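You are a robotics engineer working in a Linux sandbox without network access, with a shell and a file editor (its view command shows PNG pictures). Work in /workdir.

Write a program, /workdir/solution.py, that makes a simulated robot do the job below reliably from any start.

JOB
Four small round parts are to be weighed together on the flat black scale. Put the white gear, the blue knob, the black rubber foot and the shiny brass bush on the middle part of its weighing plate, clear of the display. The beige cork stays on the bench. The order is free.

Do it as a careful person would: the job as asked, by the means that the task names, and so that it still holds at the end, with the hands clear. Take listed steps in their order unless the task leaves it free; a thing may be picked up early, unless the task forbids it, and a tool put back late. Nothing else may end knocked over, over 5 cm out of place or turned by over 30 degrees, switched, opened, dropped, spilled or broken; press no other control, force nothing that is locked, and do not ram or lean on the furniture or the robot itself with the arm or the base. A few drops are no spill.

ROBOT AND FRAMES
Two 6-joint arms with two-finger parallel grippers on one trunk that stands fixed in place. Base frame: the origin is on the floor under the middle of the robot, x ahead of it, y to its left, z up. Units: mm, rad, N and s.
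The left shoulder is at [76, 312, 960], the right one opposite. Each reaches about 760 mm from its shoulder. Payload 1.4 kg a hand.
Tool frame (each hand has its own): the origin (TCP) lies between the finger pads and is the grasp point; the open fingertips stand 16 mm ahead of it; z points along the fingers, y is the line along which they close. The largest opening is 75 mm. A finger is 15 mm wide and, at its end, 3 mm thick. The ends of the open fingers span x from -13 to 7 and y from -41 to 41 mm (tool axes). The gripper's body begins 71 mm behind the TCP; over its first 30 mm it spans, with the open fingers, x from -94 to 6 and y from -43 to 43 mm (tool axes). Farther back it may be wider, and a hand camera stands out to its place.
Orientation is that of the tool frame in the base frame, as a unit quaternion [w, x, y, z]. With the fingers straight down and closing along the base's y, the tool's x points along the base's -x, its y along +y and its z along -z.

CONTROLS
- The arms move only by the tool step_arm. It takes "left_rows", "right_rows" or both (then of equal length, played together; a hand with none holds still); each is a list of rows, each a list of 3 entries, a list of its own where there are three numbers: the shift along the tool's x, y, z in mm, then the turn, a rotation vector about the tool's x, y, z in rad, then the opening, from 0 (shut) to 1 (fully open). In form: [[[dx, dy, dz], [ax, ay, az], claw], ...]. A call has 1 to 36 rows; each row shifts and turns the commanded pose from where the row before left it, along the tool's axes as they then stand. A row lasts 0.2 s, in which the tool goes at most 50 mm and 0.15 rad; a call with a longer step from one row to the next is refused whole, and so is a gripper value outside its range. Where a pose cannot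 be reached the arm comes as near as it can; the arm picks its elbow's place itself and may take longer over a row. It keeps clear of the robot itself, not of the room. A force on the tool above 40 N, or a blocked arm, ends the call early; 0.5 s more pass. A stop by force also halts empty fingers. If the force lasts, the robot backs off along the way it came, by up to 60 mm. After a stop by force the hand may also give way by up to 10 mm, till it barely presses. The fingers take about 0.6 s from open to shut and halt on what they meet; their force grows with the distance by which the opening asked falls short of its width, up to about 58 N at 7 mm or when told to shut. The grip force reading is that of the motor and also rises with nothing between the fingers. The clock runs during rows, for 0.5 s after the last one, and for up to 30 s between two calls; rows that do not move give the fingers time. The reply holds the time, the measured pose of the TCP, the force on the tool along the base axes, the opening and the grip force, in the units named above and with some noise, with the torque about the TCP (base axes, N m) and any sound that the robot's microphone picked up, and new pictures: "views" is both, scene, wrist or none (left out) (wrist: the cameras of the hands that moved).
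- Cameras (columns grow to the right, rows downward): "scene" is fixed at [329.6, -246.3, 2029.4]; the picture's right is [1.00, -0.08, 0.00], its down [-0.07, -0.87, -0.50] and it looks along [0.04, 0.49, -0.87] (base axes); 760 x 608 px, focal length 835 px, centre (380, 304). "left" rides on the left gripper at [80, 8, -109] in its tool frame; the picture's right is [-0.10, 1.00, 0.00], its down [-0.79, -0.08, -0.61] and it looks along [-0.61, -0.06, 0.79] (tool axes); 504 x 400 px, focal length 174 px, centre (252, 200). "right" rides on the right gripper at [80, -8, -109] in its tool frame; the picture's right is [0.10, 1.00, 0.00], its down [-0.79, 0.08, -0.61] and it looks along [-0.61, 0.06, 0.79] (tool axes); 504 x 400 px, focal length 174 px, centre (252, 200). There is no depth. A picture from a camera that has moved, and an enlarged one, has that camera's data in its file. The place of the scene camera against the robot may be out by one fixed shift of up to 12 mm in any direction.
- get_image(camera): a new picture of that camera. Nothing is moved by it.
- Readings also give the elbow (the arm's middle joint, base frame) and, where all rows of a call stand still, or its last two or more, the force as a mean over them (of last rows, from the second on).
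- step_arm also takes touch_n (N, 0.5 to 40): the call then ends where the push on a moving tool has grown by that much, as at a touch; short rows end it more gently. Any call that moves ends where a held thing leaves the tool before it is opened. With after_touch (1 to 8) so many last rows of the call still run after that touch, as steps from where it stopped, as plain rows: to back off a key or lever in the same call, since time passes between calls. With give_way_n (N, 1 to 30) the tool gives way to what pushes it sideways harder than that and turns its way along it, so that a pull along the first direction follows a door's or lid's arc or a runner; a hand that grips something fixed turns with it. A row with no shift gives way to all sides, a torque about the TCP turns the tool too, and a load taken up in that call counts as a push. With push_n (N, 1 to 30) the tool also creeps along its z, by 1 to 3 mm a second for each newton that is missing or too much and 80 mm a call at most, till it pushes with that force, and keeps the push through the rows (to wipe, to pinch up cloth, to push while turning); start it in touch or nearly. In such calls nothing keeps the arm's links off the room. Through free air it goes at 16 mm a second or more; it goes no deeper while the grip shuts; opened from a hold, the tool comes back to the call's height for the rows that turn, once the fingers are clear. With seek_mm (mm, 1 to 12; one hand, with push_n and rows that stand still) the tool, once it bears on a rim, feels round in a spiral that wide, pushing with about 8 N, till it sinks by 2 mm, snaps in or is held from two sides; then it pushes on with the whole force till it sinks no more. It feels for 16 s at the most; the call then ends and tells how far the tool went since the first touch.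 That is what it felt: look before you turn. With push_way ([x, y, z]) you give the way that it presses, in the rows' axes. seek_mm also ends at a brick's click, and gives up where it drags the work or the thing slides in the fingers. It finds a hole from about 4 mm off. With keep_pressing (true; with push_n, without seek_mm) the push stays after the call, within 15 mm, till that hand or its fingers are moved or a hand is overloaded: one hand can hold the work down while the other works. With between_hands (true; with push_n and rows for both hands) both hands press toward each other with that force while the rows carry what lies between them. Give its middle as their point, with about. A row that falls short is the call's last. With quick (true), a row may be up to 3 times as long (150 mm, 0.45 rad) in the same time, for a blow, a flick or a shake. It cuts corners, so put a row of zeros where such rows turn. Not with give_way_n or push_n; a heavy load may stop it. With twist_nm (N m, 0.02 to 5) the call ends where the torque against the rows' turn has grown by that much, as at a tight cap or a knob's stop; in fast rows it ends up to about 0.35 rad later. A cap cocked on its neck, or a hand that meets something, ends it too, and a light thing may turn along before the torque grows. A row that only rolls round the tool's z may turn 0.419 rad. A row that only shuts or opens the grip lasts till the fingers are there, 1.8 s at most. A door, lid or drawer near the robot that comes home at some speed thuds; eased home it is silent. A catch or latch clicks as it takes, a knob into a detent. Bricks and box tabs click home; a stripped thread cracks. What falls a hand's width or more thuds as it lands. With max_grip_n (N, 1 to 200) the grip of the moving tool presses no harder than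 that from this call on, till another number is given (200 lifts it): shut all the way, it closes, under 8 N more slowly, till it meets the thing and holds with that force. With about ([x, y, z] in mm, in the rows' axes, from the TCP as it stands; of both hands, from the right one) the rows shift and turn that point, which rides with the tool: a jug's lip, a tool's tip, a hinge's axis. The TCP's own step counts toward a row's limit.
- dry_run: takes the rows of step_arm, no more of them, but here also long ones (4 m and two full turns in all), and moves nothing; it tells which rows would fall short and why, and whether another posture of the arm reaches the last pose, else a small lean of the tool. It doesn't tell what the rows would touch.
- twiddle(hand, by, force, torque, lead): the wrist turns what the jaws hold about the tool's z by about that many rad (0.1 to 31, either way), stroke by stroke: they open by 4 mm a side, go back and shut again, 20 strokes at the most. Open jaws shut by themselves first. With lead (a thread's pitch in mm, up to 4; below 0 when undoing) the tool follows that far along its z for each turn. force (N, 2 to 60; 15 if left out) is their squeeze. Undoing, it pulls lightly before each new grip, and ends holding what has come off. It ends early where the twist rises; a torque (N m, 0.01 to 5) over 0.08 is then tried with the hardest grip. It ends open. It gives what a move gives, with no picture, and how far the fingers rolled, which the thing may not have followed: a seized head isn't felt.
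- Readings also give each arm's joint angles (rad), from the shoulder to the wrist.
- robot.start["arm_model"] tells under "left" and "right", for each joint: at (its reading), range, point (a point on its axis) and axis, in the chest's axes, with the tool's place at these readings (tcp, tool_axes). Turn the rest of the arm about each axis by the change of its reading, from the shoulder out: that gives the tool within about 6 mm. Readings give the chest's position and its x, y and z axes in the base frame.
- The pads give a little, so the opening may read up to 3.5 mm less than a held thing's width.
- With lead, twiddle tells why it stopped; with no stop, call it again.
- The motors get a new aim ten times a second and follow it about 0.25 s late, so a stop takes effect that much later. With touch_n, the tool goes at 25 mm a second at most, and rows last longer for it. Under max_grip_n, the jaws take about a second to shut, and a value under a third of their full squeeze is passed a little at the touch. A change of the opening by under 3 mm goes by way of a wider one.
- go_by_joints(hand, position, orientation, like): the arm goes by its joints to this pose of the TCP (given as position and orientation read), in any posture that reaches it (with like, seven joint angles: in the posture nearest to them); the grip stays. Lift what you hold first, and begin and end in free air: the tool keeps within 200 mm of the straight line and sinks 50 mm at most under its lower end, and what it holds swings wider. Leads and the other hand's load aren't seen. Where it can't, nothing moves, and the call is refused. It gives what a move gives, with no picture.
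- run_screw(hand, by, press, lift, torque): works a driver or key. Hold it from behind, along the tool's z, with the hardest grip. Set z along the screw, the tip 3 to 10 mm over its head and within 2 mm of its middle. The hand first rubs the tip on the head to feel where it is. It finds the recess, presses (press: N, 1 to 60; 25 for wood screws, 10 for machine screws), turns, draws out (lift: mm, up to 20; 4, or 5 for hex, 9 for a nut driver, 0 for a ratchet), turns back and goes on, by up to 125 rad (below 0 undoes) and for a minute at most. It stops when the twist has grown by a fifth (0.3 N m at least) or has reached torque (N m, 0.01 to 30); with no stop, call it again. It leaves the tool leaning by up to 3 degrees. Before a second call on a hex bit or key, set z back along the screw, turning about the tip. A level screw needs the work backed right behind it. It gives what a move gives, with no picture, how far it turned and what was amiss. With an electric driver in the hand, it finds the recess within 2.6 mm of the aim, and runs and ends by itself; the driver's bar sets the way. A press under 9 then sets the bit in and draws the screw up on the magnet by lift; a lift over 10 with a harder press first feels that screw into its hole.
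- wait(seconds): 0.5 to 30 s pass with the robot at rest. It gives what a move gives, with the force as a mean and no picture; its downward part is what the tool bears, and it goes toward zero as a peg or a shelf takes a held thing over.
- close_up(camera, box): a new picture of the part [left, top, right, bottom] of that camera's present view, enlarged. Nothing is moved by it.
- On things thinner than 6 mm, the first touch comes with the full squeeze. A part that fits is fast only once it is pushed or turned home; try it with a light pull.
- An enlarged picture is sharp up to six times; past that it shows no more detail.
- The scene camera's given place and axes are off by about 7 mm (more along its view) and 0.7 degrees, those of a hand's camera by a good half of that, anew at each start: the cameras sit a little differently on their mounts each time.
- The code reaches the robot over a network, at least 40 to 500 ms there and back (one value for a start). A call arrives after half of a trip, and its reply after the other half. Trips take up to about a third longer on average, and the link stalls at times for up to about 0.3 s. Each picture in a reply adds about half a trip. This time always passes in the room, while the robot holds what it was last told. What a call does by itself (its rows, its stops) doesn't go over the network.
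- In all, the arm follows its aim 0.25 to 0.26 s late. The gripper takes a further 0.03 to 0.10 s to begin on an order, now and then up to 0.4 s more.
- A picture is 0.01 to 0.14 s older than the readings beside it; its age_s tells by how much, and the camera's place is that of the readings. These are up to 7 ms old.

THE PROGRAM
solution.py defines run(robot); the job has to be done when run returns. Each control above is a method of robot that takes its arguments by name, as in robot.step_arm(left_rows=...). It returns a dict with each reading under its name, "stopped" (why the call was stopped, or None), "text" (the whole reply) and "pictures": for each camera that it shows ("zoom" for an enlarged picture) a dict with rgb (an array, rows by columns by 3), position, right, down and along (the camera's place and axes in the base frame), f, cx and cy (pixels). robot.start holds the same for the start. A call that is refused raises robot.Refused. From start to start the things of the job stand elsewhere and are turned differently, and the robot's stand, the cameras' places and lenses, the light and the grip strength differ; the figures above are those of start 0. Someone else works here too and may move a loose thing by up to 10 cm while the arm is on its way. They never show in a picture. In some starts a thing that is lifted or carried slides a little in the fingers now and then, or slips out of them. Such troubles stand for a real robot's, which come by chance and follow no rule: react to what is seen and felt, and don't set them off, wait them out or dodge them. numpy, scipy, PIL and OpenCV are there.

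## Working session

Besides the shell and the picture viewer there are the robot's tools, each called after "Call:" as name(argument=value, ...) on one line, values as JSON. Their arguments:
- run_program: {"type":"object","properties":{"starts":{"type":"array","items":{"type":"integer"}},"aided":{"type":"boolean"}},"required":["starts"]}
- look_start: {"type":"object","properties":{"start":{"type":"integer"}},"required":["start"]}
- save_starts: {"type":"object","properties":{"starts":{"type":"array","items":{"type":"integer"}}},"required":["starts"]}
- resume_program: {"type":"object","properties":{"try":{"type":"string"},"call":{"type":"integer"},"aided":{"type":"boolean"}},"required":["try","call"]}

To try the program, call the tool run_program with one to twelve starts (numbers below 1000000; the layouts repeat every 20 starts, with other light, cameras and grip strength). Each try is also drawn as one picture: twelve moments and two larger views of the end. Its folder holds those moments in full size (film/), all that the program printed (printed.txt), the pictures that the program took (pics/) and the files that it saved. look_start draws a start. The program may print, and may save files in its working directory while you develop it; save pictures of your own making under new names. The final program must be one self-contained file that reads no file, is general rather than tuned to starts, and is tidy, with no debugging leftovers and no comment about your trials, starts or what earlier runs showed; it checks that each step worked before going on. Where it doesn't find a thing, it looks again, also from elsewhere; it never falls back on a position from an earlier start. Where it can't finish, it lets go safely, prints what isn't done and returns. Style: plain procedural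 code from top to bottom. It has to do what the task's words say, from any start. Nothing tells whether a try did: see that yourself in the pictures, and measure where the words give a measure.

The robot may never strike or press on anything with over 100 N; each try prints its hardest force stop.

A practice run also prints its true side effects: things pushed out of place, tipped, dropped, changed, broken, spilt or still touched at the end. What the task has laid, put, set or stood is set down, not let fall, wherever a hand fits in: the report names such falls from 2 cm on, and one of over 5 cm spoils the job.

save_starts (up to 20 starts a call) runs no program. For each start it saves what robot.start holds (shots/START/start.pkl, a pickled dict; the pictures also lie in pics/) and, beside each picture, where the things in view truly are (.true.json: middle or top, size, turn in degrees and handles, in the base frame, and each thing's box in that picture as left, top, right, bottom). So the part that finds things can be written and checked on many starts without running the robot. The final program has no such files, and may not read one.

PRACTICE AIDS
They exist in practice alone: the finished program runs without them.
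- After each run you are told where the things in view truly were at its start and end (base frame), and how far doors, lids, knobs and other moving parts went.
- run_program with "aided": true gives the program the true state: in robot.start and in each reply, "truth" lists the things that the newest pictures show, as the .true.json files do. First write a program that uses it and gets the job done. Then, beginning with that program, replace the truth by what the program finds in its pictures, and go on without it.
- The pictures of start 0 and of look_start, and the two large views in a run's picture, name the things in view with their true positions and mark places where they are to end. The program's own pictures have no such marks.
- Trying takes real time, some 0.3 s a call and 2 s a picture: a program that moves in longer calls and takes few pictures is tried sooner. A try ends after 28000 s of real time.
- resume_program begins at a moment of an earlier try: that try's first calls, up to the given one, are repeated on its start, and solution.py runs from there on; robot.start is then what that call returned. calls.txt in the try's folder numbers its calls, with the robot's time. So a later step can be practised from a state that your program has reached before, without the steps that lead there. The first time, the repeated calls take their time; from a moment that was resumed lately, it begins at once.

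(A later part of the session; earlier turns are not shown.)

```bash
cd /workdir && cat dev/p3_scene.py dev/p4_hand.py
```

```text
# ---------------------------------------------------------------- finding things from afar

def grid(half, step):
    """Level offsets that cover a square."""
    steps = np.arange(-half, half + step / 2, step)
    x, y = np.meshgrid(steps, steps, indexing="ij")
    return np.stack([x, y, np.zeros_like(x)], -1)


def view_from_above(picture, places):
    """The picture's colours at a grid of places, and which of these it shows."""
    pixels = project(picture, places)
    shown = np.all((pixels > 0) & (pixels < np.array(picture["rgb"].shape[1::-1]) - 1), -1)
    return sample(picture["rgb"], pixels).astype(np.uint8), shown


def woodness(colours):
    """One for the warm colour of the bench, a half for white glare, else zero."""
    red, green, blue = np.moveaxis(colours.astype(np.float32), -1, 0)
    warm = np.clip((red - blue - 15) / 35, 0, 1) * (green > 0.45 * red) * (green > blue)
    return np.maximum(warm, 0.5 * (green > 225)).astype(np.float32)


def scale_axes(scale):
    """Rows: the scale's x, y and z in the base frame. A scale is [x, y, z of its plate, turn]."""
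    return np.array([level(scale[3]), level(scale[3] + np.pi / 2), UP])


def on_plate(scale, points):
    """Points in the scale's own axes, from the middle of its plate."""
    return (points - scale[:3]) @ scale_axes(scale).T


def from_plate(scale, spots):
    return scale[:3] + spots @ scale_axes(scale)


def beyond_scale(scale, points):
    """Level distance of points from the scale's rim; below zero within it."""
    over = np.abs(on_plate(scale, points)[..., :2]) - (SCALE_HALF - SCALE_CORNER)
    return np.linalg.norm(np.maximum(over, 0), axis=-1) + np.minimum(over.max(-1), 0) - SCALE_CORNER


def margin(name, scale, places):
    """How far within the middle part of the plate the whole of a part lies."""
    off_middle = np.abs(on_plate(scale, places)[..., :2] - [MIDDLE_X, 0]).max(-1)
    return MIDDLE_HALF - THINGS[name]["radius"] - off_middle


def display_contrast(picture, scale):
    """How plainly the frame of the display shows where this pose of the scale puts it."""
    frame = np.array([[DISPLAY_X + x, y, 0] for x in (-12, 12) for y in (-30, 30)])
    points, normals = silhouette(picture, [frame @ scale_axes(scale)], scale[:3])
    across = np.stack([sample(picture["rgb"], points + k * normals) for k in range(-3, 4)])
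    return np.tanh(np.ptp(across, axis=0).max(-1) / 30).mean()


def find_scale(picture, last=None):
    """The scale's pose, or None. With its last pose given, a part of it may be hidden."""
    centre, half = ([450, 0, 0], 900) if last is None else ([*last[:2], 0], 300)
    places = grid(half, 5.0) + centre + (BENCH + SCALE_HEIGHT / 2) * UP
    colours, shown = view_from_above(picture, places)
    wood = np.where(shown, woodness(colours), np.float32(0.3))
    allowed = shown if last is None else np.linalg.norm(places[..., :2] - last[:2], axis=-1) < 140
    found = []
    for turn in np.arange(0, np.pi, np.pi / 36):
        rim = beyond_scale(np.array([0, 0, 0, turn]), grid(160, 5.0))
        around, within = (rim > 5) & (rim < 22), (rim < 0) & (rim > -35)
        scores = cv2.filter2D(wood, -1, around / around.sum() - within / within.sum()) * allowed
        found.append((scores.max(), *places.reshape(-1, 3)[scores.argmax(), :2], turn))

    corner = ring(SCALE_CORNER, count=32) @ Rotation.from_euler("z", 0.1).as_matrix()
    plate = corner + np.sign(corner) * [*(SCALE_HALF - SCALE_CORNER), 0]
    body = np.vstack([plate, plate - (SCALE_HEIGHT - 4) * UP])
    image = woodness(picture["rgb"]) + picture["rgb"][..., 0].clip(0, 160) / np.float32(400)

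    def support(at, gap):
        scale = np.array([at[0], at[1], BENCH + SCALE_HEIGHT, at[2]])
        points, normals = silhouette(picture, [at[3] * body @ scale_axes(scale)], scale[:3], 120)
        step = sample(image, points + gap * normals) - sample(image, points - gap * normals)
        return np.tanh(step / 0.6).mean() - 20 * (at[3] - 1) ** 2

    at = np.array([*max(found)[1:], 1.0])
    for gap in (4.0, 1.5):
        simplex = at + np.vstack([np.zeros(4), np.diag([3, 3, 0.03, 0.015])])
        at = optimize.minimize(lambda x: -support(x, gap), at, method="Nelder-Mead",
                               options=dict(initial_simplex=simplex, maxfev=120)).x
    if support(at, 4.0) < (0.55 if last is None else 0.35):
        return None
    ends = [np.array([at[0], at[1], BENCH + SCALE_HEIGHT, at[2] - flip]) for flip in (0, np.pi)]
    if last is not None:
        return max(ends, key=lambda scale: np.cos(scale[3] - last[3]))
    return max(ends, key=lambda scale: display_contrast(picture, scale))


def bench_grid():
    """Places 2 mm apart and 10 mm over the bench, wherever an arm might reach."""
    return grid(900, 2.0)[190:690] + [450, 0, BENCH + 10]


def spots_on_bench(picture, scale):
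    """Places where something small stands out from the wood around it."""
    places = bench_grid()
    colours, shown = view_from_above(picture, places)
    usual = cv2.medianBlur(colours, 35)
    odd = np.tanh(cv2.absdiff(colours, usual).max(-1) / np.float32(35))
    odd = cv2.GaussianBlur(odd, (0, 0), 3.0) - cv2.GaussianBlur(odd, (0, 0), 12.0)
    odd *= shown & (cv2.blur(woodness(colours), (41, 41)) > 0.25)
    if scale is not None:
        odd *= beyond_scale(scale, places) > 0
    peaks = (odd == ndimage.maximum_filter(odd, 9)) & (odd > 0.12)
    return places[peaks][np.argsort(-odd[peaks])[:40]] - 10 * UP


def share(values, low, high):
    return ramp(values, low, high).mean(-1)


def edge_strength(picture, inside, outside, faint):
    """How well (0 to 1) an edge runs all the way between two rings of pixels."""
    inner, middle, outer = (sample(picture["rgb"], at) for at in (inside, (inside + outside) / 2, outside))
    step = (np.abs(inner - middle) + np.abs(middle - outer)).max(-1)
    weakest = np.sort(np.tanh(step / faint), -1)[:, :step.shape[1] * 2 // 3]
    return weakest.mean(-1) * (0.85 + 0.15 * np.tanh(step / 150).mean(-1))


def ring_pixels(picture, places, radius, height, count=12):
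    return project(picture, places[:, None] + ring(radius, height, count))


def top_colours(picture, name, places, *radii):
    """The colours on rings round the thing's top, if it stood at each place."""
    height = THINGS[name]["height"] - 0.5
    return np.hstack([sample(picture["rgb"], ring_pixels(picture, places, radius, height)) for radius in radii])


def top_likeness(picture, name, places):
    """How well (0 to 1) the colours fit the top of the thing, if it stood at each place."""
    def top(*radii):
        return top_colours(picture, name, places, *radii)

    if name == "bush":
        rim = top(7.0)
        return share(rim[..., 1] - top(3.0)[..., 1], 0, 18) * share(rim[..., 0] - rim[..., 2], -40, -15)
    if name == "gear":
        face = top(7.0, 10.0, 13.0)
        white = face.min(-1) / (face.max(-1) + 10)
        return (share(top(7.0)[..., 1] - top(1.2)[..., 1], 0, 20) * share(white, 0.6, 0.75)
                * share(face[..., 1] / (face[..., 1].max(-1, keepdims=True) + 20), 0.65, 0.8))
    red, green, blue = np.moveaxis(top(3.0, 7.5), -1, 0)
    if name == "knob":
        return share((blue - red) / (blue + red + 20), 0.03, 0.12)
    if name == "foot":
        return share(red, 140, 100) * share(np.ptp([red, green, blue], axis=0), 40, 25)
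    return share(green - blue, 10, 25) * share(green / (green.max(-1, keepdims=True) + 1), 0.8, 0.92)


def fits_on_bench(picture, scale):
    """(score, name, place) for each thing at each spot of the bench that stands out."""
    fits = []
    for spot, name in itertools.product(spots_on_bench(picture, scale), THINGS):
        places = spot + grid(THINGS[name]["radius"] + 3, 1.0).reshape(-1, 3)
        points, normals = silhouette(picture, solids_of(name), spot, 24)
        points = points + (project(picture, places) - project(picture, spot))[:, None]
        gap = 1.6 * picture["f"] / ((spot - np.asarray(picture["position"])) @ picture["along"])
        scores = (edge_strength(picture, points - gap * normals, points + gap * normals, 25.0)
                  * top_likeness(picture, name, places))
        best = scores.argmax()
        wood = woodness(sample(picture["rgb"], points[best] + max(4, 2 * gap) * normals))
        if scale is None or beyond_scale(scale, places[best]) > 0:
            fits.append((scores[best] * min(1.0, (wood > 0.15).mean() / 0.75), name, places[best]))
    return [fit for fit in fits if fit[0] > 0.62]


def fits_on_plate(picture, scale):
    """(score, name, place) for each part where its top fits best on the plate."""
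    spots = grid(110, 1.25).reshape(-1, 3)
    places = from_plate(scale, spots)
    places = places[(beyond_scale(scale, places) < 0) & (np.linalg.norm(spots - BUTTON, axis=1) > 14)]
    fits = []
    for name in PARTS:
        *radii, height = THINGS[name]["rim"]
        inside, outside = (ring_pixels(picture, places, radius, height, 24) for radius in radii)
        scores = edge_strength(picture, inside, outside, THINGS[name]["faint"]) * top_likeness(picture, name, places)
        if name == "bush":
            rim = top_colours(picture, name, places, 6.0, 7.5, 9.0)
            scores *= share(np.sort(rim[..., 0] - rim[..., 2])[:, -12:], 8, 25)
        if name == "foot":
            face = top_colours(picture, name, places, 2.0, 5.0, 8.0, 10.0)[..., 1]
            scores *= ramp(face.std(-1), 10, 4)
        fits.append((scores.max(), name, places[scores.argmax()]))
    return [fit for fit in fits if fit[0] > 0.72]


def best_fits(fits):
    """The place of each thing that fits well somewhere, no two at the same place."""
    found = {}
    for _, name, place in sorted(fits, key=lambda fit: -fit[0]):
        if name not in found and all(np.linalg.norm(place - p) > 20 for p in found.values()):
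            found[name] = place
    return found


def stray_fits(picture, first, scale, things):
    """(score, name, place) for each missing part, by where its colour has turned up since the first picture.

    This finds a part that has fallen over.
    """
    places = bench_grid()
    off_scale = beyond_scale(scale, places)
    places = places + SCALE_HEIGHT * (off_scale < 0)[..., None] * UP
    (now, shown), (before, _) = view_from_above(picture, places), view_from_above(first, places)
    contrast = np.minimum(*(cv2.absdiff(cv2.blur(now, (3, 3)), usual).max(-1)
                            for usual in (cv2.blur(before, (3, 3)), cv2.medianBlur(now, 35))))
    new = ramp(contrast / (now.max(-1) + 20.0), 0.05, 0.12) * shown
    new *= (np.abs(on_plate(scale, places)[..., :2] - [DISPLAY_X, 0]) > [12, 30]).any(-1)
    ground = (woodness(now) > 0.3) | (off_scale < 6)
    for name, place in things.items():
        taken = np.linalg.norm((places - place)[..., :2], axis=-1) < THINGS[name]["radius"] + 6
        new, ground = new * ~taken, ground | taken
    around = np.abs(np.linalg.norm(grid(40, 2.0), axis=-1) - 33) < 5
    alone = ramp(cv2.filter2D(ground.astype(np.float32), -1, around / around.sum()), 0.75, 0.92)
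    fits = []
    for name in set(PARTS) - set(things):
        scores = alone * cv2.GaussianBlur(new * colour_match(name, now), (0, 0), THINGS[name]["radius"] / 4)
        fits.append((scores.max(), name, places.reshape(-1, 3)[scores.argmax()] - 10 * UP))
    return [fit for fit in fits if fit[0] > 0.43]


# ---------------------------------------------------------------- looking with a hand's camera

def close_up(robot, camera, whole, point, width):
    """An enlarged picture of so many mm round a point, given a whole picture of that camera."""
    size = np.array(whole["rgb"].shape[1::-1])
    depth = max((point - np.asarray(whole["position"])) @ whole["along"], 1.0)
    half = size / 2 * min(width * whole["f"] / depth / size[1], 1.0)
    middle = np.clip(project(whole, point), half, size - half)
    box = np.round([*(middle - half), *(middle + half)]).astype(int).tolist()
    return robot.close_up(camera=camera, box=box)["pictures"]["zoom"]


def hand_close_up(robot, arm, point, width):
    first = dict(name=arm["name"])
    take_readings(first, robot.start)
    as_at_first = first["position"] + first["axes"] @ ((point - arm["position"]) @ arm["axes"])
    return close_up(robot, arm["name"], robot.start["pictures"][arm["name"]], as_at_first, width)


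def measure_mount(robot, arm):
    """How far the camera is off its given place (tool axes), from the open fingertips, or None."""
    between = arm["position"] + arm["axes"] @ FINGERTIPS
    picture = hand_close_up(robot, arm, between, 95.0)
    tip = np.array([[0, 0.4, 0], [0, 2.8, 0], [-10, 0, 0], [-18, 0, -16], [2, 5.3, -16]])
    tips = [(tip + [0, arm["width"] / 2, 0]) * [1, side, 1] @ arm["axes"].T for side in (-1, 1)]

    def outline(place):
        points, normals = silhouette(picture, tips, place, 80)
        ends = project(picture, np.array([tips[0][0], tips[1][0]]) + place)
        near = np.linalg.norm(points[:, None] - ends, axis=-1).min(1) < 0.065 * picture["f"]
        return points[near], normals[near]

    seen, support = fit_outline(picture, "fingers", outline, between, 15, 12)
    return (between - seen) @ arm["axes"] if support > 0.85 else None


def calibrate(robot, arm):
    """Hold the fingers against plain wood and find out how the hand's camera sits."""
    def plainness(bearing):
        backdrop = pose_at(arm, 490.0, bearing, BENCH, 0.0)[:3] + grid(90, 10.0)
        return woodness(view_from_above(robot.start["pictures"]["scene"], backdrop)[0]).mean() - 0.1 * abs(bearing)

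    for bearing in sorted(np.linspace(-0.7, 0.7, 9), key=plainness, reverse=True)[:4]:
        if arm["mount"] is None:
            arm["opening"] = FULL_OPENING
            if travel(robot, arm, pose_at(arm, 330.0, bearing, TRAVEL_Z + 15, 0.45)):
                arm["mount"] = measure_mount(robot, arm)
    return arm["mount"] is not None


def look_at(robot, arm, name, guess, across, along):
    """Where a part stands in terms of the arm's readings, or None if it isn't near the guess."""
    mount = arm["axes"] @ arm["mount"]
    picture = hand_close_up(robot, arm, guess - mount + 8 * UP, 2 * across + 70.0)

    def fit(solids):
        return fit_outline(picture, name, lambda at: silhouette(picture, solids, at), guess - mount, across, along)

    place, support = fit(solids_of(name))
    rest = 0
    if support < 0.85:
        fits = [(place, support + 0.03), *map(fit, tipped_solids(name))]
        rest = int(np.argmax([f[1] for f in fits]))
        note("rests", *["%.2f" % f[1] for f in fits])
        place, support = max(fits, key=lambda found: found[1])
    note("look", name, round(support, 2), rest, place + mount, place + mount - guess)
    keep(picture, "look", name, guess - mount, across, along, place, support, rest)
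    return place + mount if support > 0.6 else None
```

```bash
cd /workdir && cat dev/p5_plan.py dev/p6_do.py
```

```text
# ---------------------------------------------------------------- choosing grips and spots

def hand_balls(opening):
    """Balls [x, y, z, radius] in the tool frame that cover the fingers, the body and the camera."""
    side = [[x, opening / 2 + 1.5 + 0.14 * back, 14.5 - back, 1.5 + 0.14 * back]
            for back in (0, 9, 20, 35) for x in (3.5 - 0.14 * back, -6 - 0.3 * back)]
    side += [[-4, opening / 2 + 15, -62, 12], [-4, 33, -81, 15], [-84, 33, -81, 15], [45, 5, -118, 18], [87, 9, -118, 18]]
    return np.vstack([side, np.multiply(side, [1, -1, 1, 1])])


def obstacles(points, scale, things):
    """For the scale and each thing: the level distance of the points from it, and its top."""
    found = [(beyond_scale(scale, points), scale[2])]
    for name, place in things.items():
        away = np.linalg.norm(points[..., :2] - place[:2], axis=-1) - THINGS[name]["radius"]
        found.append((away, place[2] + THINGS[name]["height"]))
    return found


def centres_at(poses, balls):
    return poses[..., None, :3] + np.einsum("...ij,kj->...ki", tool_axes(poses), balls[:, :3])


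def room_round(poses, opening, floor, scale, things):
    """The least gap between the hand and anything but the floor under its fingers."""
    balls = hand_balls(opening)
    centres = centres_at(poses, balls)
    gaps = []
    for away, top in [(-np.inf, BENCH), *obstacles(centres, scale, things)]:
        gap = np.maximum(away, centres[..., 2] - top) - balls[:, 3]
        gaps.append(gap[..., (balls[:, 2] < -50) | (top > floor + 1)].min(-1))
    return np.min(gaps, 0)


def grip_pose(name, place, heading, lean):
    """The pose, or poses, in which the pads lie across the axis of a part at a place."""
    x, y, z, heading, lean = np.broadcast_arrays(*np.moveaxis(place, -1, 0), heading, lean)
    back = 8 * np.sin(lean) + 2 * np.cos(lean)
    up = THINGS[name]["tips"] + FINGERTIPS[2] * np.cos(lean) + FINGERTIPS[0] * np.sin(lean)
    return np.stack([x - back * np.cos(heading), y - back * np.sin(heading), z + up, heading, lean, 0 * lean], -1)


def tightness(spare, comfort):
    """A cost that is small with much to spare, and endless with nothing."""
    return np.where(spare > 0, 3 * np.exp(-np.abs(spare) / comfort), np.inf)


def best_grips(arm, name, places, costs, offset, opening, scale, others):
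    """For each lean, the best pose that holds the part at one of the places, and its cost."""
    swings = np.radians(np.arange(-60.0, 61.0, 15.0))
    headings = polar(arm, places)[1][:, None] + swings
    poses = grip_pose(name, places[:, None], headings, LEANS[:, None, None])
    slack = reach_left(arm, shifted(poses, offset))[0]
    in_range = reach_left(arm, poses)[1] & reach_left(arm, shifted(poses, 90 * UP))[1]
    costs = (costs[:, None] + tightness(room_round(poses, opening, places[0, 2], scale, others), 5.0)
             + tightness(slack - LEAST_SLACK, 10.0) + np.where(in_range, 0.4 * swings ** 2, np.inf))
    costs, poses = costs.reshape(len(LEANS), -1), poses.reshape(len(LEANS), -1, 6)
    return poses[np.arange(len(LEANS)), costs.argmin(1)], costs.min(1)


def but(things, name):
    return {other: place for other, place in things.items() if other != name}


def plate_offset(arm):
    return arm["offset"] if arm["plate_offset"] is None else arm["plate_offset"]


def taking_grips(arm, name, scale, things):
    return best_grips(arm, name, things[name][None], np.zeros(1), arm["offset"],
                      THINGS[name]["opening"], scale, but(things, name))


def crowding(name, places, scale, others):
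    """The cost of standing a part at these places, for nearness to the border and to other things."""
    gaps = [away - THINGS[name]["radius"] for away, _ in obstacles(places, scale, others)[1:]]
    return tightness(margin(name, scale, places) - 4, 7.0) + sum(tightness(gap - 4, 7.0) for gap in gaps)


def share_out(arms, names, scale, things):
    """An arm and a spot on the plate for each named part, so that all fit and can be reached."""
    spots = grid(54, 3.0).reshape(-1, 3) + [MIDDLE_X, 0, 0]
    places = from_plate(scale, spots)
    staying = {name: place for name, place in things.items() if name not in names}

    def strain(arm, points):
        distance = polar(arm, points)[0]
        return np.exp((distance - 650) / 25) + distance / 1000

    strains = {name: np.array([strain(arm, places + plate_offset(arm)) + strain(arm, things[name]) for arm in arms])
               for name in names}
    alone = {name: strains[name].min(0) + crowding(name, places, scale, staying) for name in names}

    def costs(name, chosen, share):
        gaps = [np.linalg.norm(spots - spots[k], axis=1) - THINGS[name]["radius"] - THINGS[other]["radius"]
                for other, k in but(chosen, name).items()]
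        return alone[name] + share * sum(tightness(gap - 4, 7.0) for gap in gaps)

    quarters = [np.linalg.norm(spots - [MIDDLE_X + x, y, 0], axis=1).argmin() for x in (-30, 30) for y in (-30, 30)]
    choices = [dict(zip(names, first)) for first in itertools.permutations(quarters, len(names))]
    for chosen in choices:
        for name in names * 5:
            chosen[name] = costs(name, chosen, 1.0).argmin()
    best = min(choices, key=lambda chosen: sum(costs(name, chosen, 0.5)[k] for name, k in chosen.items()))
    return [(arms[strains[name][:, k].argmin()], name, spots[k]) for name, k in best.items()]


def putting_grips(arm, name, spot, scale, things):
    others = but(things, name)
    steps = grid(15, 5.0).reshape(-1, 3)
    places = from_plate(scale, spot + steps)
    costs = crowding(name, places, scale, others) + ((steps / 12) ** 2).sum(1)
    return best_grips(arm, name, places, costs, plate_offset(arm), THINGS[name]["grip"] + LEAVING_SPARE, scale, others)


def tilt_cost(tilt):
    """The cost of setting a part down at another lean than it was taken with."""
    return np.where(np.abs(tilt) < np.radians(13), (tilt / np.radians(9)) ** 2, np.inf)


def plan(arm, name, spot, scale, things):
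    """The cost of moving a part to a spot, and the grip; no grip if it must be drawn in first."""
    grips, taking = taking_grips(arm, name, scale, things)
    putting = putting_grips(arm, name, spot, scale, things)[1]
    if taking.min() > 0.9 and polar(arm, things[name])[0] > EASY_REACH + 10:
        return putting.min() + 20, None
    costs = taking + (putting + tilt_cost(LEANS - LEANS[:, None])).min(1) + 0.5 * (LEANS - 0.4) ** 2
    return costs.min(), grips[costs.argmin()]


# ---------------------------------------------------------------- handling a part

def sight_from_above(robot, arm, name, seen, pose):
    """Go over the pose and find the part there. None if it isn't about where it was seen."""
    guess = seen + arm["offset"]
    if not travel(robot, arm, shifted(pose, arm["offset"])):
        return None
    place = look_at(robot, arm, name, guess, 50, 40)
    if place is None:
        print(f"The {name} isn't where it was seen.")
        arm["offset"] = 10 * UP
        return None
    arm["offset"] = place - seen
    return place if np.linalg.norm((place - guess)[:2]) < 30 else None


def home_in(robot, arm, name, place, pose_for, heights):
    """Come down toward pose_for(place), looking anew at each height. Gives the last place, or None."""
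    for height in heights:
        if not settle(robot, arm, above(arm, pose_for(place), height), [2.5, 2.5, 4.0]):
            return None
        before, place = place, look_at(robot, arm, name, place, 15, 15)
        if place is None or np.linalg.norm(place - before) > 18:
            return None
    return place


def pressing_pose(arm, name, place, side):
    """The pose, with the hand rolled on its side, that hooks the shut fingertips over a part's top."""
    bearing = polar(arm, place)[1]
    top_radius = THINGS[name]["solids"][-1][-1][0]
    tips = place + (THINGS[name]["height"] + 2) * UP + (top_radius + 2) * level(bearing)
    for lean in np.radians(np.arange(45.0, 69.0)):
        pose = np.array([*tips, bearing - side * np.radians(14), lean, side * np.radians(84)])
        pose = shifted(pose, -tool_axes(pose) @ FINGERTIPS)
        if reach_left(arm, pose)[0] > 12:
            break
    return drawn_in(arm, pose, LEAST_SLACK)


def draw_in(robot, arm, name, scale, things):
    """Slide a part that is too far out for a grip toward the arm, under the fingertips."""
    seen, others = things[name], but(things, name)
    distance, bearing = polar(arm, seen)
    length = min(distance - EASY_REACH, 160.0)

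    def freedom(choice):
        side, swing = choice
        shifts = -np.linspace(0, length, 12)[:, None] * level(bearing + swing)
        poses = shifted([pressing_pose(arm, name, seen, side)] * len(shifts), shifts)
        part = min(away.min() for away, _ in obstacles(seen + shifts, scale, others)) - THINGS[name]["radius"]
        return min(part, room_round(poses, 0.0, BENCH, scale, others).min(), 15) - abs(swing)

    side, swing = max([(side, swing) for side in (-1, 1) for swing in np.linspace(-1, 1, 9)], key=freedom)
    note("draw", name, side, swing, freedom((side, swing)), length)
    arm["opening"] = 0.0
    place = sight_from_above(robot, arm, name, seen, pressing_pose(arm, name, seen, side))
    if place is not None:
        place = home_in(robot, arm, name, place, lambda at: pressing_pose(arm, name, at, side), (30, 12))
    if place is None or not touch_down(robot, arm, pressing_pose(arm, name, place, side)):
        return
    count = int(length / 20) + 1
    for _ in range(count):
        pose = shifted(arm["pose"], -length / count * level(bearing + swing))
        pose[2] = arm["position"][2] - PRESS
        if not move(robot, arm, pose, 6.0):
            return


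def holds(arm, name):
    return 9 < arm["width"] < 2 * THINGS[name]["radius"] + 8


def take(robot, arm, name, grip, spot, scale, things):
    """Grip a part. Gives the pose in which it was gripped, or None."""
    arm["opening"] = FULL_OPENING
    place = sight_from_above(robot, arm, name, things[name], grip)
    if place is None:
        return None
    cost, grip = plan(arm, name, spot, scale, things)
    note("take", name, round(cost, 2), grip is not None and np.degrees(grip[3:]))
    if grip is None or cost == np.inf or not travel(robot, arm, shifted(grip, arm["offset"])):
        return None
    arm["opening"] = THINGS[name]["opening"]

    def pose_for(at):
        return grip_pose(name, at, grip[3], grip[4])

    place = home_in(robot, arm, name, place, pose_for, (THINGS[name]["height"] + 10, 5))
    if place is None or not settle(robot, arm, pose_for(place), 1.5):
        return None
    arm["offset"] = place - things[name]
    note("at grip", arm["position"] - pose_for(place)[:3])
    set_opening(robot, arm, 0.0)
    note("width", arm["width"])
    if holds(arm, name):
        return np.array([*arm["position"], *grip[3:]])
    print(f"The grip missed the {name}.")
    set_opening(robot, arm, THINGS[name]["opening"])
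    return None


def carry(robot, arm, name, goal, offsets, scale, others):
    """Carry a part to just over the goal, no higher than it takes to clear what is on the way."""
    path = path_to(arm, goal)
    underside = -grip_pose(name, np.zeros(3), goal[3], goal[4])[:3]
    rim = (underside + ring(THINGS[name]["radius"], count=8)) @ tool_axes(goal)
    balls = np.vstack([hand_balls(arm["width"]), np.pad(rim, ((0, 0), (0, 1)))])
    centres = centres_at(shifted(path, -np.linspace(*offsets, len(path))), balls)
    ground = np.max([top - 0.6 * np.maximum(away - 20, 0) for away, top in obstacles(centres, scale, others)], 0)
    lift = (np.maximum(ground, BENCH) + CARRY_GAP + balls[:, 3] - centres[..., 2]).max(-1)
    path = shifted(path, lift[:, None] * UP)
    return move(robot, arm, path[0], 8.0) and holds(arm, name) and follow(robot, arm, paced(arm, path, 16.0))


def release(robot, arm, name):
    """Stop pressing down, then open the fingers a little."""
    move(robot, arm, np.array([*arm["position"], *arm["pose"][3:]]))
    set_opening(robot, arm, max(arm["width"], THINGS[name]["grip"]) + LEAVING_SPARE)


def put_on_scale(robot, arm, name, taken, spot, scale, things):
    """Set the held part on the plate, or else back.

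    Gives its place on the plate by the arm's readings, or None.
    """
    offset = arm["offset"]
    for _ in range(4):
        grips, costs = putting_grips(arm, name, spot, scale, things)
        costs = costs + tilt_cost(LEANS - taken[4])
        if costs.min() == np.inf:
            break
        grip = grips[costs.argmin()]
        goal = shifted(grip, plate_offset(arm))
        note("put", name, round(costs.min(), 2), on_plate(scale, grip[:3]), np.degrees(grip[3:]))
        arrived = carry(robot, arm, name, goal, (offset, plate_offset(arm)), scale, but(things, name))
        if not holds(arm, name):
            print(f"The {name} slipped out of the fingers.")
            return None
        offset = plate_offset(arm)
        now = find_scale(robot.get_image(camera="scene")["pictures"]["scene"], scale)
        note("scale now", None if now is None else now - scale)
        if now is not None and np.linalg.norm((now - scale) * [1, 1, 0, 60]) > 12:
            print("The scale has been moved.")
            things = {other: now[:3] + on_plate(scale, place) @ scale_axes(now) if place[2] > BENCH + 9 else place
                      for other, place in things.items()}
            scale = now
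        elif arrived and touch_down(robot, arm, goal):
            note("touch", arm["position"] - goal[:3])
            place = arm["position"] - grip_pose(name, np.zeros(3), grip[3], grip[4])[:3]
            release(robot, arm, name)
            return place
    print(f"The {name} can't be set on the scale now, so it goes back.")
    if carry(robot, arm, name, taken, (offset, arm["offset"]), scale, but(things, name)):
        touch_down(robot, arm, taken)
    release(robot, arm, name)
    return None


# ---------------------------------------------------------------- the job

def views(robot, arms):
    """(camera, picture): the scene with the arms folded in three ways, then from each raised hand."""
    for outward in (0.0, 0.9, -0.5):
        for arm in arms:
            park(robot, arm, outward * np.sign(arm["base"][1]))
        yield "scene", robot.get_image(camera="scene")["pictures"]["scene"]
    for arm in arms:
        for bearing in (-0.6, 0.0, 0.6):
            arm["opening"] = FULL_OPENING
            travel(robot, arm, pose_at(arm, 330.0, bearing, BENCH + 180, 0.0))
            yield arm["name"], robot.get_image(camera=arm["name"])["pictures"][arm["name"]]
        park(robot, arm)


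def survey(robot, arms, first):
    """Find the scale and the things, taking further views for as long as something is missing."""
    scale, fits = None, []
    for camera, picture in views(robot, arms):
        keep(picture, "scene", camera)
        seen = find_scale(picture, scale)
        scale = seen if scale is None else scale
        fits += fits_on_bench(picture, scale if seen is None else seen)
        if seen is not None:
            plate = close_up(robot, camera, picture, seen[:3], 260)
            keep(plate, "plate", seen, {}, {})
            fits += [(score, name, from_plate(scale, on_plate(seen, place)))
                     for score, name, place in fits_on_plate(plate, seen)]
            if camera == "scene" and not set(PARTS) <= set(best_fits(fits)):
                fits += stray_fits(picture, first, scale, best_fits(fits))
        note("\nsurvey", camera, scale, [(round(float(s), 2), n, p) for s, n, p in fits])
        if scale is not None and set(PARTS) <= set(best_fits(fits)):
            break
    for arm in arms:
        park(robot, arm)
    return scale, best_fits(fits)


def next_move(arms, names, tries, scale, things):
    """The arm, part, spot and grip to go on with: far spots first, and failed parts last."""
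    def rank(move):
        arm, name, spot, cost, _ = move
        return 0.2 * cost + 2 * tries[name] - polar(arm, from_plate(scale, spot))[0] / 50

    moves = [(arm, name, spot, *plan(arm, name, spot, scale, things))
             for arm, name, spot in share_out(arms, names, scale, things)]
    note([(m[1], m[0]["name"], round(float(m[3]), 2), m[2]) for m in moves])
    arm, name, spot, cost, grip = min(moves, key=rank)
    return (arm, name, spot, grip) if cost < np.inf else None


def run(robot):
    arms = [new_arm(robot, name) for name in ("left", "right")]
    tries = dict.fromkeys(PARTS, 0)
    _, first = next(views(robot, arms))
    scale, things = survey(robot, arms, first)
    while scale is not None:
        names = [name for name in PARTS
                 if name in things and margin(name, scale, things[name]) < 0 and tries[name] < MOST_TRIES]
        chosen = next_move(arms, names, tries, scale, things) if names else None
        if chosen is None:
            break
        arm, name, spot, grip = chosen
        tries[name] += 1
        place = None
        if not calibrate(robot, arm):
            print(f"The {arm['name']} camera doesn't show the fingertips plainly.")
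        elif grip is None:
            draw_in(robot, arm, name, scale, things)
        else:
            taken = take(robot, arm, name, grip, spot, scale, things)
            if taken is not None:
                place = put_on_scale(robot, arm, name, taken, spot, scale, things)
        scale, things = survey(robot, arms, first)
        if place is not None and name in things:
            note("placed", name, "error", place - things[name] - plate_offset(arm), "margin", margin(name, scale, things[name]))
            if np.linalg.norm((place - things[name] - plate_offset(arm))[:2]) < 25:
                arm["plate_offset"] = place - things[name]

    if scale is None:
        print("Not done: the scale wasn't found.")
        return
    for name in PARTS:
        if name not in things:
            print(f"Not done: the {name} wasn't found.")
        elif margin(name, scale, things[name]) < 0:
            print(f"Not done: the {name} isn't on the middle of the plate.")
        else:
            print(f"The {name} is {margin(name, scale, things[name]):.0f} mm within the middle of the plate.")
```

```bash
cd /workdir && sh dev/mk.sh && ls . dev && ls -d */ | head -30 && cat dev/ed.py dev/data.py dev/vfail.py dev/x_recover.py dev/tstray.py dev/vkeep.py dev/mont.py; nproc
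```

```text
.:
dev
pics
runs
shots
solution.py
start0

dev:
collect.py
data.py
dbg.py
ed.py
exp_head.py
kin.py
lay.py
m0.png
m1.png
m2.png
m3.png
m4.png
mk.sh
mont.py
p0_head.py
p1_motion.py
p2_fit.py
p3_scene.py
p4_hand.py
p5_plan.py
p6_do.py
simband.py
size.py
size2.py
sol_018.py
t1.py
t2.py
t3.py
t4.py
t5.py
tcol.py
tips.py
tlook.py
tplan.py
tplate.py
tscene.py
tstray.py
v.png
vfail.py
vkeep.py
w.png
wood.py
x_cam.py
x_drag.py
x_drop.py
x_osc.py
x_osc2.py
x_recover.py
x_window.py
dev/
pics/
runs/
shots/
start0/
def sub(f,old,new):
    p=open('/workdir/dev/'+f).read(); assert p.count(old)==1,(f,old,p.count(old)); open('/workdir/dev/'+f,'w').write(p.replace(old,new))
def between(f,a,b,new):
    p=open('/workdir/dev/'+f).read(); i=p.index(a); j=p.index(b,i) if b else len(p); open('/workdir/dev/'+f,'w').write(p[:i]+new+p[j:])
import pickle,json,numpy as np,os
NAMES={'nylon gear':'gear','brass bush':'bush','control knob':'knob','rubber foot':'foot','cork stopper':'cork','bench scale pan':'pan'}
def load(i):
    s=pickle.load(open(f'/workdir/shots/{i}/start.pkl','rb'))
    t=json.load(open(f'/workdir/shots/{i}/pics/000_scene.true.json'))
    return s,{NAMES[x['name']]:x for x in t['things'] if x['name'] in NAMES}
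def ids(): return sorted(int(d) for d in os.listdir('/workdir/shots'))
def kept(d):
    f=open(d+'/keep.pkl','rb')
    while True:
        try: yield pickle.load(f)
        except EOFError: return
import sys,os,glob; sys.path.insert(0,'/workdir/dev'); sys.path.insert(0,'/workdir')
os.chdir('/tmp')
import solution as S, numpy as np, cv2
from data import kept
from mont import mont
ims=[];lab=[]
for d in sorted(glob.glob('/workdir/runs/'+sys.argv[1])):
    cnt={}
    for i,k in enumerate(k for k in kept(d) if k[1]=='look'):
        pic,_,name,guess,across,along,place,support,rest=k
        if support>float(sys.argv[2]): continue
        cnt[name]=cnt.get(name,0)+1
        if cnt[name]>2: continue
        so=([S.solids_of(name)]+S.tipped_solids(name))[rest]
        im=cv2.cvtColor(pic['rgb'],cv2.COLOR_RGB2BGR).copy()
        for pl,c in((guess,(255,0,0)),(place,(0,0,255))):
            for p in S.silhouette(pic,so,pl)[0][::2]: cv2.circle(im,tuple(int(round(x)) for x in p),2,c,-1)
        ims.append(im); lab.append(f'{d[-7:]} {i} {name} {support:.2f} r{rest}')
mont(ims[:16],4,380,'/workdir/dev/v.png',lab[:16])

_put = put_on_scale
DROPPED = set()
def put_on_scale(robot, arm, name, taken, spot, scale, things):
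    if name in DROPPED: return _put(robot, arm, name, taken, spot, scale, things)
    DROPPED.add(name)
    rng = np.random.default_rng(int(abs(robot.start['left_position'][0]*10))+len(DROPPED))
    if rng.random() < 0.6:
        at = from_plate(scale, spot + [*rng.uniform(-25, 25, 2), 0])
        g = shifted(grip_pose(name, at, polar(arm, at)[1], taken[4]), arm['offset'])
        carry(robot, arm, name, g, (arm['offset'],)*2, scale, but(things, name))
    else:
        move(robot, arm, shifted(arm['pose'], 25*UP), 8)
    p = shifted(arm['pose'], 10*UP); p[5] = -1.5; p[4] = np.radians(45)
    move(robot, arm, p)
    p[4] = np.radians(65); p[5] = -rng.uniform(1.3, 1.8); p[2] -= 18
    move(robot, arm, p)
    set_opening(robot, arm, 60)
    print('staged drop of', name)
    note('STAGED', name)
import sys,glob,os; sys.path.insert(0,'/workdir/dev'); sys.path.insert(0,'/workdir'); os.chdir('/tmp')
import cv2,numpy as np, solution as S
from data import kept
S.STRAY=0
for s in (1,7,8,6,10,4):
    L=list(kept(f'/workdir/runs/021_start{s}')); K={k[1]:k for k in L}
    pic=K['after'][0]; tr=K['after'][2]; sc=S.find_scale(pic); off=S.from_plate(sc,np.array([18,0,0]))-tr['pan']
    F=S.fits_on_bench(pic,sc)+S.fits_on_plate(K['afterplate'][0],sc); T=S.best_fits(F)
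    e=lambda n,p: '%.0f'%np.linalg.norm((p-off-tr[n])[:2]) if n in tr else '?'
    print(s,{n:e(n,p) for n,p in T.items()},[(n,'%.2f'%x,e(n,p)) for x,n,p in S.stray_fits(pic,L[0][0],sc,T)])
for d in sorted(glob.glob('/workdir/runs/018_*')):
    L=list(kept(d)); K={k[1]:k for k in L}; sc=K['plate'][2]
    T=S.best_fits(S.fits_on_plate(K['plate'][0],sc))
    for n in S.PARTS: S.THINGS['x'+n]=S.THINGS[n]
    print(d[-3:],[(n,'%.2f'%x,S.on_plate(sc,p)[:2].round()) for x,n,p in sorted(S.stray_fits(K['scene'][0],L[0][0],sc,{'x'+n:p for n,p in T.items()}),key=lambda f:f[1]) if x>0.1])
import sys,os; sys.path.insert(0,'/workdir/dev'); sys.path.insert(0,'/workdir')
os.chdir('/tmp')
import solution as S, numpy as np, cv2
from data import kept
from mont import mont
d='/workdir/runs/'+sys.argv[1]
a,b=int(sys.argv[2]),int(sys.argv[3])
cols=int(sys.argv[4]) if len(sys.argv)>4 else 3
ims=[];lab=[]
L=[k for k in kept(d) if k[1]=='look']
for i,k in list(enumerate(L))[a:b]:
    pic,_,name,guess,across,along,place,support=k[:8]; so=([S.solids_of(name)]+S.tipped_solids(name))[k[8] if len(k)>8 else 0]
    im=cv2.cvtColor(pic['rgb'],cv2.COLOR_RGB2BGR).copy()
    for pl,c in((guess,(255,0,0)),(place,(0,0,255))):
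        pts,_n=S.silhouette(pic,so,pl)
        for p in pts: cv2.circle(im,tuple(int(round(x)) for x in p),2,c,-1)
    ims.append(im); lab.append(f'{i} {name} {support:.2f}')
mont(ims,cols,1500//cols,'/workdir/dev/v.png',lab)
import sys,cv2,numpy as np
def mont(ims,cols,w,out,labels=None):
    t=[]
    for k,im in enumerate(ims):
        im=cv2.resize(im,(w,int(w*0.8)),interpolation=cv2.INTER_AREA)
        if labels: cv2.putText(im,labels[k],(3,14),0,0.45,(0,255,0),1)
        t.append(im)
    while len(t)%cols: t.append(np.zeros_like(t[0]))
    cv2.imwrite(out,np.vstack([np.hstack(t[i:i+cols]) for i in range(0,len(t),cols)]))
if __name__=='__main__':
    fs=sys.argv[3:]
    mont([cv2.imread(f) for f in fs],int(sys.argv[1]),int(sys.argv[2]),'/workdir/dev/v.png',[f.split('/')[-1][:-4] for f in fs])
2
```

Call:
run_program(starts=[112,113,114,115,116,117,118,119])

```text
start 112: the program ran to its end; ended at 382 s after 175 calls; force stops 0; side effects: none; picture: runs/023_start112/film.png
truly, at the start (base frame, mm): nylon gear middle [409.0, 452.0, 926.0], turned 33.0 degrees; bench scale pan top [578.0, 190.0, 938.0], turned -90.0 degrees; brass bush middle [340.0, 129.0, 929.0], turned 125.0 degrees; control knob middle [689.0, 494.0, 929.0], turned 17.0 degrees; rubber foot middle [519.0, 331.0, 927.0], turned 49.0 degrees; printer heater dial middle [50.0, 841.0, 956.0], turned to 0.0 degrees (shut 0.0, open 90.0); printer door middle [186.0, 843.0, 1170.0], turned to 0.0 degrees (shut 0.0, open 115.0); printer start button middle [310.0, 846.0, 967.0], slid to -0.0 (shut 0.0, open 3.0)
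truly, at the end (base frame, mm): nylon gear middle [616.0, 163.0, 944.0], turned -14.0 degrees; bench scale pan top [578.0, 190.0, 938.0], turned -90.0 degrees; brass bush middle [617.0, 231.0, 947.0], turned 148.0 degrees; control knob middle [555.0, 218.0, 947.0], turned -24.0 degrees; rubber foot middle [547.0, 159.0, 945.0], turned 46.0 degrees; bench scale tare button middle [474.0, 135.0, 939.0], slid to -0.0 (shut 0.0, open 2.0); bench scale middle [560.0, 190.0, 929.0], turned -90.0 degrees
truly, parts that move: printer heater dial turns from 0 (shut) to 90 (open) degrees: 0 at the start, 0 to 0 on the way, 0 at the end; printer door turns from 0 (shut) to 115 (open) degrees: 0 at the start, 0 to 0 on the way, 0 at the end; printer start button slides from 0 (shut) to 3 (open) mm: -0 at the start, -0 to -0 on the way, -0 at the end; bench scale tare button slides from 0 (shut) to 2 (open) mm: -0 at the start, -0 to -0 on the way, -0 at the end
The gear is 15 mm within the middle of the plate.
The knob is 28 mm within the middle of the plate.
The foot is 23 mm within the middle of the plate.
The bush is 21 mm within the middle of the plate.

start 113: the program ran to its end; ended at 346 s after 182 calls; force stops 0; side effects: none; picture: runs/023_start113/film.png
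truly, at the start (base frame, mm): nylon gear middle [292.0, 643.0, 926.0], turned -37.0 degrees; bench scale pan top [511.0, 589.0, 938.0], turned -45.0 degrees; brass bush middle [432.0, 339.0, 929.0], turned -53.0 degrees; control knob middle [426.0, 881.0, 929.0], turned 91.0 degrees; rubber foot middle [296.0, 535.0, 927.0], turned -149.0 degrees; printer start button middle [-96.0, 817.0, 967.0], slid to -0.0 (shut 0.0, open 3.0); printer heater dial middle [-276.0, 630.0, 956.0], turned to 0.0 degrees (shut 0.0, open 90.0); bench scale tare button middle [477.0, 477.0, 939.0], slid to -0.0 (shut 0.0, open 2.0); bench scale middle [499.0, 576.0, 929.0], turned -45.0 degrees; printer door middle [-182.0, 728.0, 1170.0], turned to 0.0 degrees (shut 0.0, open 115.0)
truly, at the end (base frame, mm): nylon gear middle [551.0, 594.0, 944.0], turned -39.0 degrees; bench scale pan top [511.0, 589.0, 938.0], turned -45.0 degrees; brass bush middle [512.0, 547.0, 947.0], turned -30.0 degrees; control knob middle [481.0, 593.0, 947.0], turned 65.0 degrees; rubber foot middle [509.0, 637.0, 945.0], turned -156.0 degrees; bench scale tare button middle [477.0, 477.0, 939.0], slid to -0.0 (shut 0.0, open 2.0); bench scale middle [499.0, 576.0, 929.0], turned -45.0 degrees
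truly, parts that move: printer start button slides from 0 (shut) to 3 (open) mm: -0 at the start, -0 to -0 on the way, -0 at the end; printer heater dial turns from 0 (shut) to 90 (open) degrees: 0 at the start, 0 to 0 on the way, 0 at the end; bench scale tare button slides from 0 (shut) to 2 (open) mm: -0 at the start, -0 to -0 on the way, -0 at the end; printer door turns from 0 (shut) to 115 (open) degrees: 0 at the start, 0 to 0 on the way, 0 at the end
The scale has been moved.
The scale has been moved.
The gear is 22 mm within the middle of the plate.
The knob is 31 mm within the middle of the plate.
The foot is 20 mm within the middle of the plate.
The bush is 31 mm within the middle of the plate.

start 114: the program ran to its end; ended at 356 s after 180 calls; force stops 0; side effects: none; picture: runs/023_start114/film.png
truly, at the start (base frame, mm): nylon gear middle [558.0, 303.0, 926.0], turned 36.0 degrees; bench scale pan top [678.0, -10.0, 938.0], turned -90.0 degrees; brass bush middle [518.0, -100.0, 929.0], turned 148.0 degrees; control knob middle [820.0, 299.0, 929.0], turned 3.0 degrees; rubber foot middle [446.0, -19.0, 927.0], turned 123.0 degrees; bench scale tare button middle [574.0, -65.0, 939.0], slid to -0.0 (shut 0.0, open 2.0); cork stopper middle [700.0, -190.0, 931.0], turned -90.0 degrees
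truly, at the end (base frame, mm): nylon gear middle [642.0, 16.0, 944.0], turned 12.0 degrees; bench scale pan top [678.0, -10.0, 938.0], turned -90.0 degrees; brass bush middle [635.0, -52.0, 947.0], turned 149.0 degrees; control knob middle [686.0, 31.0, 947.0], turned -23.0 degrees; rubber foot middle [672.0, -46.0, 945.0], turned 124.0 degrees; bench scale tare button middle [574.0, -65.0, 939.0], slid to -0.0 (shut 0.0, open 2.0)
truly, parts that move: bench scale tare button slides from 0 (shut) to 2 (open) mm: -0 at the start, -0 to -0 on the way, -0 at the end
The gear is 14 mm within the middle of the plate.
The knob is 14 mm within the middle of the plate.
The foot is 18 mm within the middle of the plate.
The bush is 17 mm within the middle of the plate.

start 115: the program ran to its end; ended at 347 s after 156 calls; force stops 0; side effects: none; picture: runs/023_start115/film.png
truly, at the start (base frame, mm): nylon gear middle [446.0, 337.0, 926.0], turned -120.0 degrees; bench scale pan top [578.0, -19.0, 938.0], turned -90.0 degrees; brass bush middle [341.0, -153.0, 929.0], turned -6.0 degrees; control knob middle [684.0, 288.0, 929.0], turned -43.0 degrees; rubber foot middle [540.0, 140.0, 927.0], turned 165.0 degrees; printer start button middle [310.0, 646.0, 967.0], slid to -0.0 (shut 0.0, open 3.0); printer door middle [186.0, 643.0, 1170.0], turned to 0.0 degrees (shut 0.0, open 115.0); printer heater dial middle [50.0, 641.0, 956.0], turned to 0.0 degrees (shut 0.0, open 90.0); filament printer middle [219.0, 840.0, 1171.0], turned 0.0 degrees; build plate middle [180.0, 851.0, 1018.0], slid to -0.0 (shut 0.0, open 200.0)
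truly, at the end (base frame, mm): nylon gear middle [607.0, 7.0, 944.0], turned -167.0 degrees; bench scale pan top [578.0, -19.0, 938.0], turned -90.0 degrees; brass bush middle [610.0, -55.0, 947.0], turned -11.0 degrees; control knob middle [554.0, -51.0, 947.0], turned -76.0 degrees; rubber foot middle [550.0, 13.0, 945.0], turned 152.0 degrees; bench scale tare button middle [474.0, -74.0, 939.0], slid to -0.0 (shut 0.0, open 2.0); printer start button middle [310.0, 646.0, 967.0], slid to -0.0 (shut 0.0, open 3.0); printer door middle [186.0, 643.0, 1170.0], turned to 0.0 degrees (shut 0.0, open 115.0); cork stopper middle [600.0, -199.0, 931.0], turned -90.0 degrees; printer heater dial middle [50.0, 641.0, 956.0], turned to 0.0 degrees (shut 0.0, open 90.0); bench scale middle [560.0, -19.0, 929.0], turned -90.0 degrees
truly, parts that move: printer start button slides from 0 (shut) to 3 (open) mm: -0 at the start, -0 to -0 on the way, -0 at the end; printer door turns from 0 (shut) to 115 (open) degrees: 0 at the start, 0 to 0 on the way, 0 at the end; printer heater dial turns from 0 (shut) to 90 (open) degrees: 0 at the start, 0 to 0 on the way, 0 at the end; build plate slides from 0 (shut) to 200 (open) mm: -0 at the start, -0 to -0 on the way, -0 at the end; bench scale tare button slides from 0 (shut) to 2 (open) mm: -0 at the start, -0 to -0 on the way, -0 at the end
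The gear is 23 mm within the middle of the plate.
The knob is 22 mm within the middle of the plate.
The foot is 22 mm within the middle of the plate.
The bush is 25 mm within the middle of the plate.

start 116: the program ran to its end; ended at 313 s after 165 calls; force stops 0; side effects: none; picture: runs/023_start116/film.png
truly, at the start (base frame, mm): nylon gear middle [620.0, 431.0, 926.0], turned -3.0 degrees; bench scale pan top [613.0, 130.0, 938.0], turned -90.0 degrees; brass bush middle [440.0, 39.0, 929.0], turned 69.0 degrees; control knob middle [782.0, 322.0, 929.0], turned 96.0 degrees; rubber foot middle [366.0, 338.0, 927.0], turned -57.0 degrees; bench scale tare button middle [509.0, 75.0, 939.0], slid to -0.0 (shut 0.0, open 2.0); bench scale middle [595.0, 130.0, 929.0], turned -90.0 degrees; printer start button middle [310.0, 646.0, 967.0], slid to -0.0 (shut 0.0, open 3.0); printer door middle [186.0, 643.0, 1170.0], turned to 0.0 degrees (shut 0.0, open 115.0); printer heater dial middle [50.0, 641.0, 956.0], turned to 0.0 degrees (shut 0.0, open 90.0)
truly, at the end (base frame, mm): nylon gear middle [641.0, 102.0, 944.0], turned -34.0 degrees; bench scale pan top [613.0, 130.0, 938.0], turned -90.0 degrees; brass bush middle [647.0, 160.0, 947.0], turned 89.0 degrees; control knob middle [590.0, 157.0, 947.0], turned 80.0 degrees; rubber foot middle [582.0, 100.0, 945.0], turned -85.0 degrees; printer start button middle [310.0, 646.0, 967.0], slid to -0.0 (shut 0.0, open 3.0); bench scale tare button middle [509.0, 75.0, 939.0], slid to -0.0 (shut 0.0, open 2.0); printer door middle [186.0, 643.0, 1170.0], turned to 0.0 degrees (shut 0.0, open 115.0); printer heater dial middle [50.0, 641.0, 956.0], turned to 0.0 degrees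 (shut 0.0, open 90.0); bench scale middle [595.0, 130.0, 929.0], turned -90.0 degrees
truly, parts that move: bench scale tare button slides from 0 (shut) to 2 (open) mm: -0 at the start, -0 to -0 on the way, -0 at the end; printer start button slides from 0 (shut) to 3 (open) mm: -0 at the start, -0 to -0 on the way, -0 at the end; printer door turns from 0 (shut) to 115 (open) degrees: 0 at the start, 0 to 0 on the way, 0 at the end; printer heater dial turns from 0 (shut) to 90 (open) degrees: 0 at the start, 0 to 0 on the way, 0 at the end; dial turns from 0 (shut) to 355 (open) degrees: 0 at the start, 0 to 0 on the way, 0 at the end
The gear is 22 mm within the middle of the plate.
The knob is 28 mm within the middle of the plate.
The foot is 23 mm within the middle of the plate.
The bush is 28 mm within the middle of the plate.

start 117: the program ran to its end; ended at 365 s after 178 calls; force stops 0; side effects: none; picture: runs/023_start117/film.png
truly, at the start (base frame, mm): nylon gear middle [494.0, 390.0, 926.0], turned -77.0 degrees; bench scale pan top [678.0, 163.0, 938.0], turned -90.0 degrees; brass bush middle [467.0, 21.0, 929.0], turned -126.0 degrees; control knob middle [706.0, 318.0, 929.0], turned 130.0 degrees; rubber foot middle [604.0, 312.0, 927.0], turned 28.0 degrees; printer door middle [286.0, 743.0, 1170.0], turned to 0.0 degrees (shut 0.0, open 115.0); printer start button middle [410.0, 746.0, 967.0], slid to -0.0 (shut 0.0, open 3.0); build plate middle [280.0, 951.0, 1018.0], slid to -0.0 (shut 0.0, open 200.0); filament printer middle [319.0, 940.0, 1171.0], turned 0.0 degrees
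truly, at the end (base frame, mm): nylon gear middle [678.0, 147.0, 944.0], turned -103.0 degrees; bench scale pan top [678.0, 163.0, 938.0], turned -90.0 degrees; brass bush middle [643.0, 117.0, 947.0], turned -92.0 degrees; control knob middle [641.0, 202.0, 947.0], turned 120.0 degrees; rubber foot middle [696.0, 201.0, 945.0], turned 19.0 degrees; bench scale tare button middle [574.0, 108.0, 939.0], slid to -0.0 (shut 0.0, open 2.0); bench scale middle [660.0, 163.0, 929.0], turned -90.0 degrees
truly, parts that move: printer door turns from 0 (shut) to 115 (open) degrees: 0 at the start, 0 to 0 on the way, 0 at the end; printer start button slides from 0 (shut) to 3 (open) mm: -0 at the start, -0 to -0 on the way, -0 at the end; build plate slides from 0 (shut) to 200 (open) mm: -0 at the start, -0 to -0 on the way, -0 at the end; bench scale tare button slides from 0 (shut) to 2 (open) mm: -0 at the start, -0 to -0 on the way, -0 at the end
The gear is 34 mm within the middle of the plate.
The knob is 16 mm within the middle of the plate.
The foot is 16 mm within the middle of the plate.
The bush is 13 mm within the middle of the plate.

start 118: the program ran to its end; ended at 277 s after 147 calls; force stops 0; side effects: none; picture: runs/023_start118/film.png
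truly, at the start (base frame, mm): nylon gear middle [385.0, 274.0, 926.0], turned 159.0 degrees; bench scale pan top [578.0, 153.0, 938.0], turned -90.0 degrees; brass bush middle [396.0, 155.0, 929.0], turned 147.0 degrees; control knob middle [629.0, 468.0, 929.0], turned -1.0 degrees; rubber foot middle [394.0, 329.0, 927.0], turned 35.0 degrees; bench scale tare button middle [474.0, 98.0, 939.0], slid to -0.0 (shut 0.0, open 2.0); bench scale middle [560.0, 153.0, 929.0], turned -90.0 degrees; cork stopper middle [600.0, -27.0, 931.0], turned -90.0 degrees
truly, at the end (base frame, mm): nylon gear middle [606.0, 131.0, 944.0], turned 175.0 degrees; bench scale pan top [578.0, 153.0, 938.0], turned -90.0 degrees; brass bush middle [545.0, 119.0, 947.0], turned 157.0 degrees; control knob middle [562.0, 182.0, 947.0], turned -31.0 degrees; rubber foot middle [606.0, 194.0, 945.0], turned -26.0 degrees; bench scale tare button middle [474.0, 98.0, 939.0], slid to -0.0 (shut 0.0, open 2.0); bench scale middle [560.0, 153.0, 929.0], turned -90.0 degrees
truly, parts that move: bench scale tare button slides from 0 (shut) to 2 (open) mm: -0 at the start, -0 to -0 on the way, -0 at the end
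The gear is 25 mm within the middle of the plate.
The knob is 25 mm within the middle of the plate.
The foot is 15 mm within the middle of the plate.
The bush is 27 mm within the middle of the plate.

start 119: the program ran to its end; ended at 353 s after 177 calls; force stops 0; side effects: none; picture: runs/023_start119/film.png
truly, at the start (base frame, mm): nylon gear middle [528.0, 281.0, 926.0], turned 104.0 degrees; bench scale pan top [578.0, -53.0, 938.0], turned -90.0 degrees; brass bush middle [369.0, -94.0, 929.0], turned -27.0 degrees; control knob middle [742.0, 234.0, 929.0], turned -37.0 degrees; rubber foot middle [394.0, 181.0, 927.0], turned 66.0 degrees; bench scale tare button middle [474.0, -108.0, 939.0], slid to -0.0 (shut 0.0, open 2.0); bench scale middle [560.0, -53.0, 929.0], turned -90.0 degrees; cork stopper middle [600.0, -233.0, 931.0], turned -90.0 degrees
truly, at the end (base frame, mm): nylon gear middle [606.0, -17.0, 944.0], turned 61.0 degrees; bench scale pan top [578.0, -53.0, 938.0], turned -90.0 degrees; brass bush middle [550.0, -85.0, 947.0], turned -37.0 degrees; control knob middle [552.0, -23.0, 947.0], turned -63.0 degrees; rubber foot middle [600.0, -86.0, 945.0], turned 32.0 degrees; bench scale tare button middle [474.0, -108.0, 939.0], slid to -0.0 (shut 0.0, open 2.0); cork stopper middle [600.0, -233.0, 931.0], turned -90.0 degrees; bench scale middle [560.0, -53.0, 929.0], turned -90.0 degrees
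truly, parts that move: bench scale tare button slides from 0 (shut) to 2 (open) mm: -0 at the start, -0 to -0 on the way, -0 at the end; front case latch turns from 0 (shut) to 80 (open) degrees: 0 at the start, 0 to 0 on the way, 0 at the end
The gear is 16 mm within the middle of the plate.
The knob is 24 mm within the middle of the plate.
The foot is 22 mm within the middle of the plate.
The bush is 30 mm within the middle of the plate.
```

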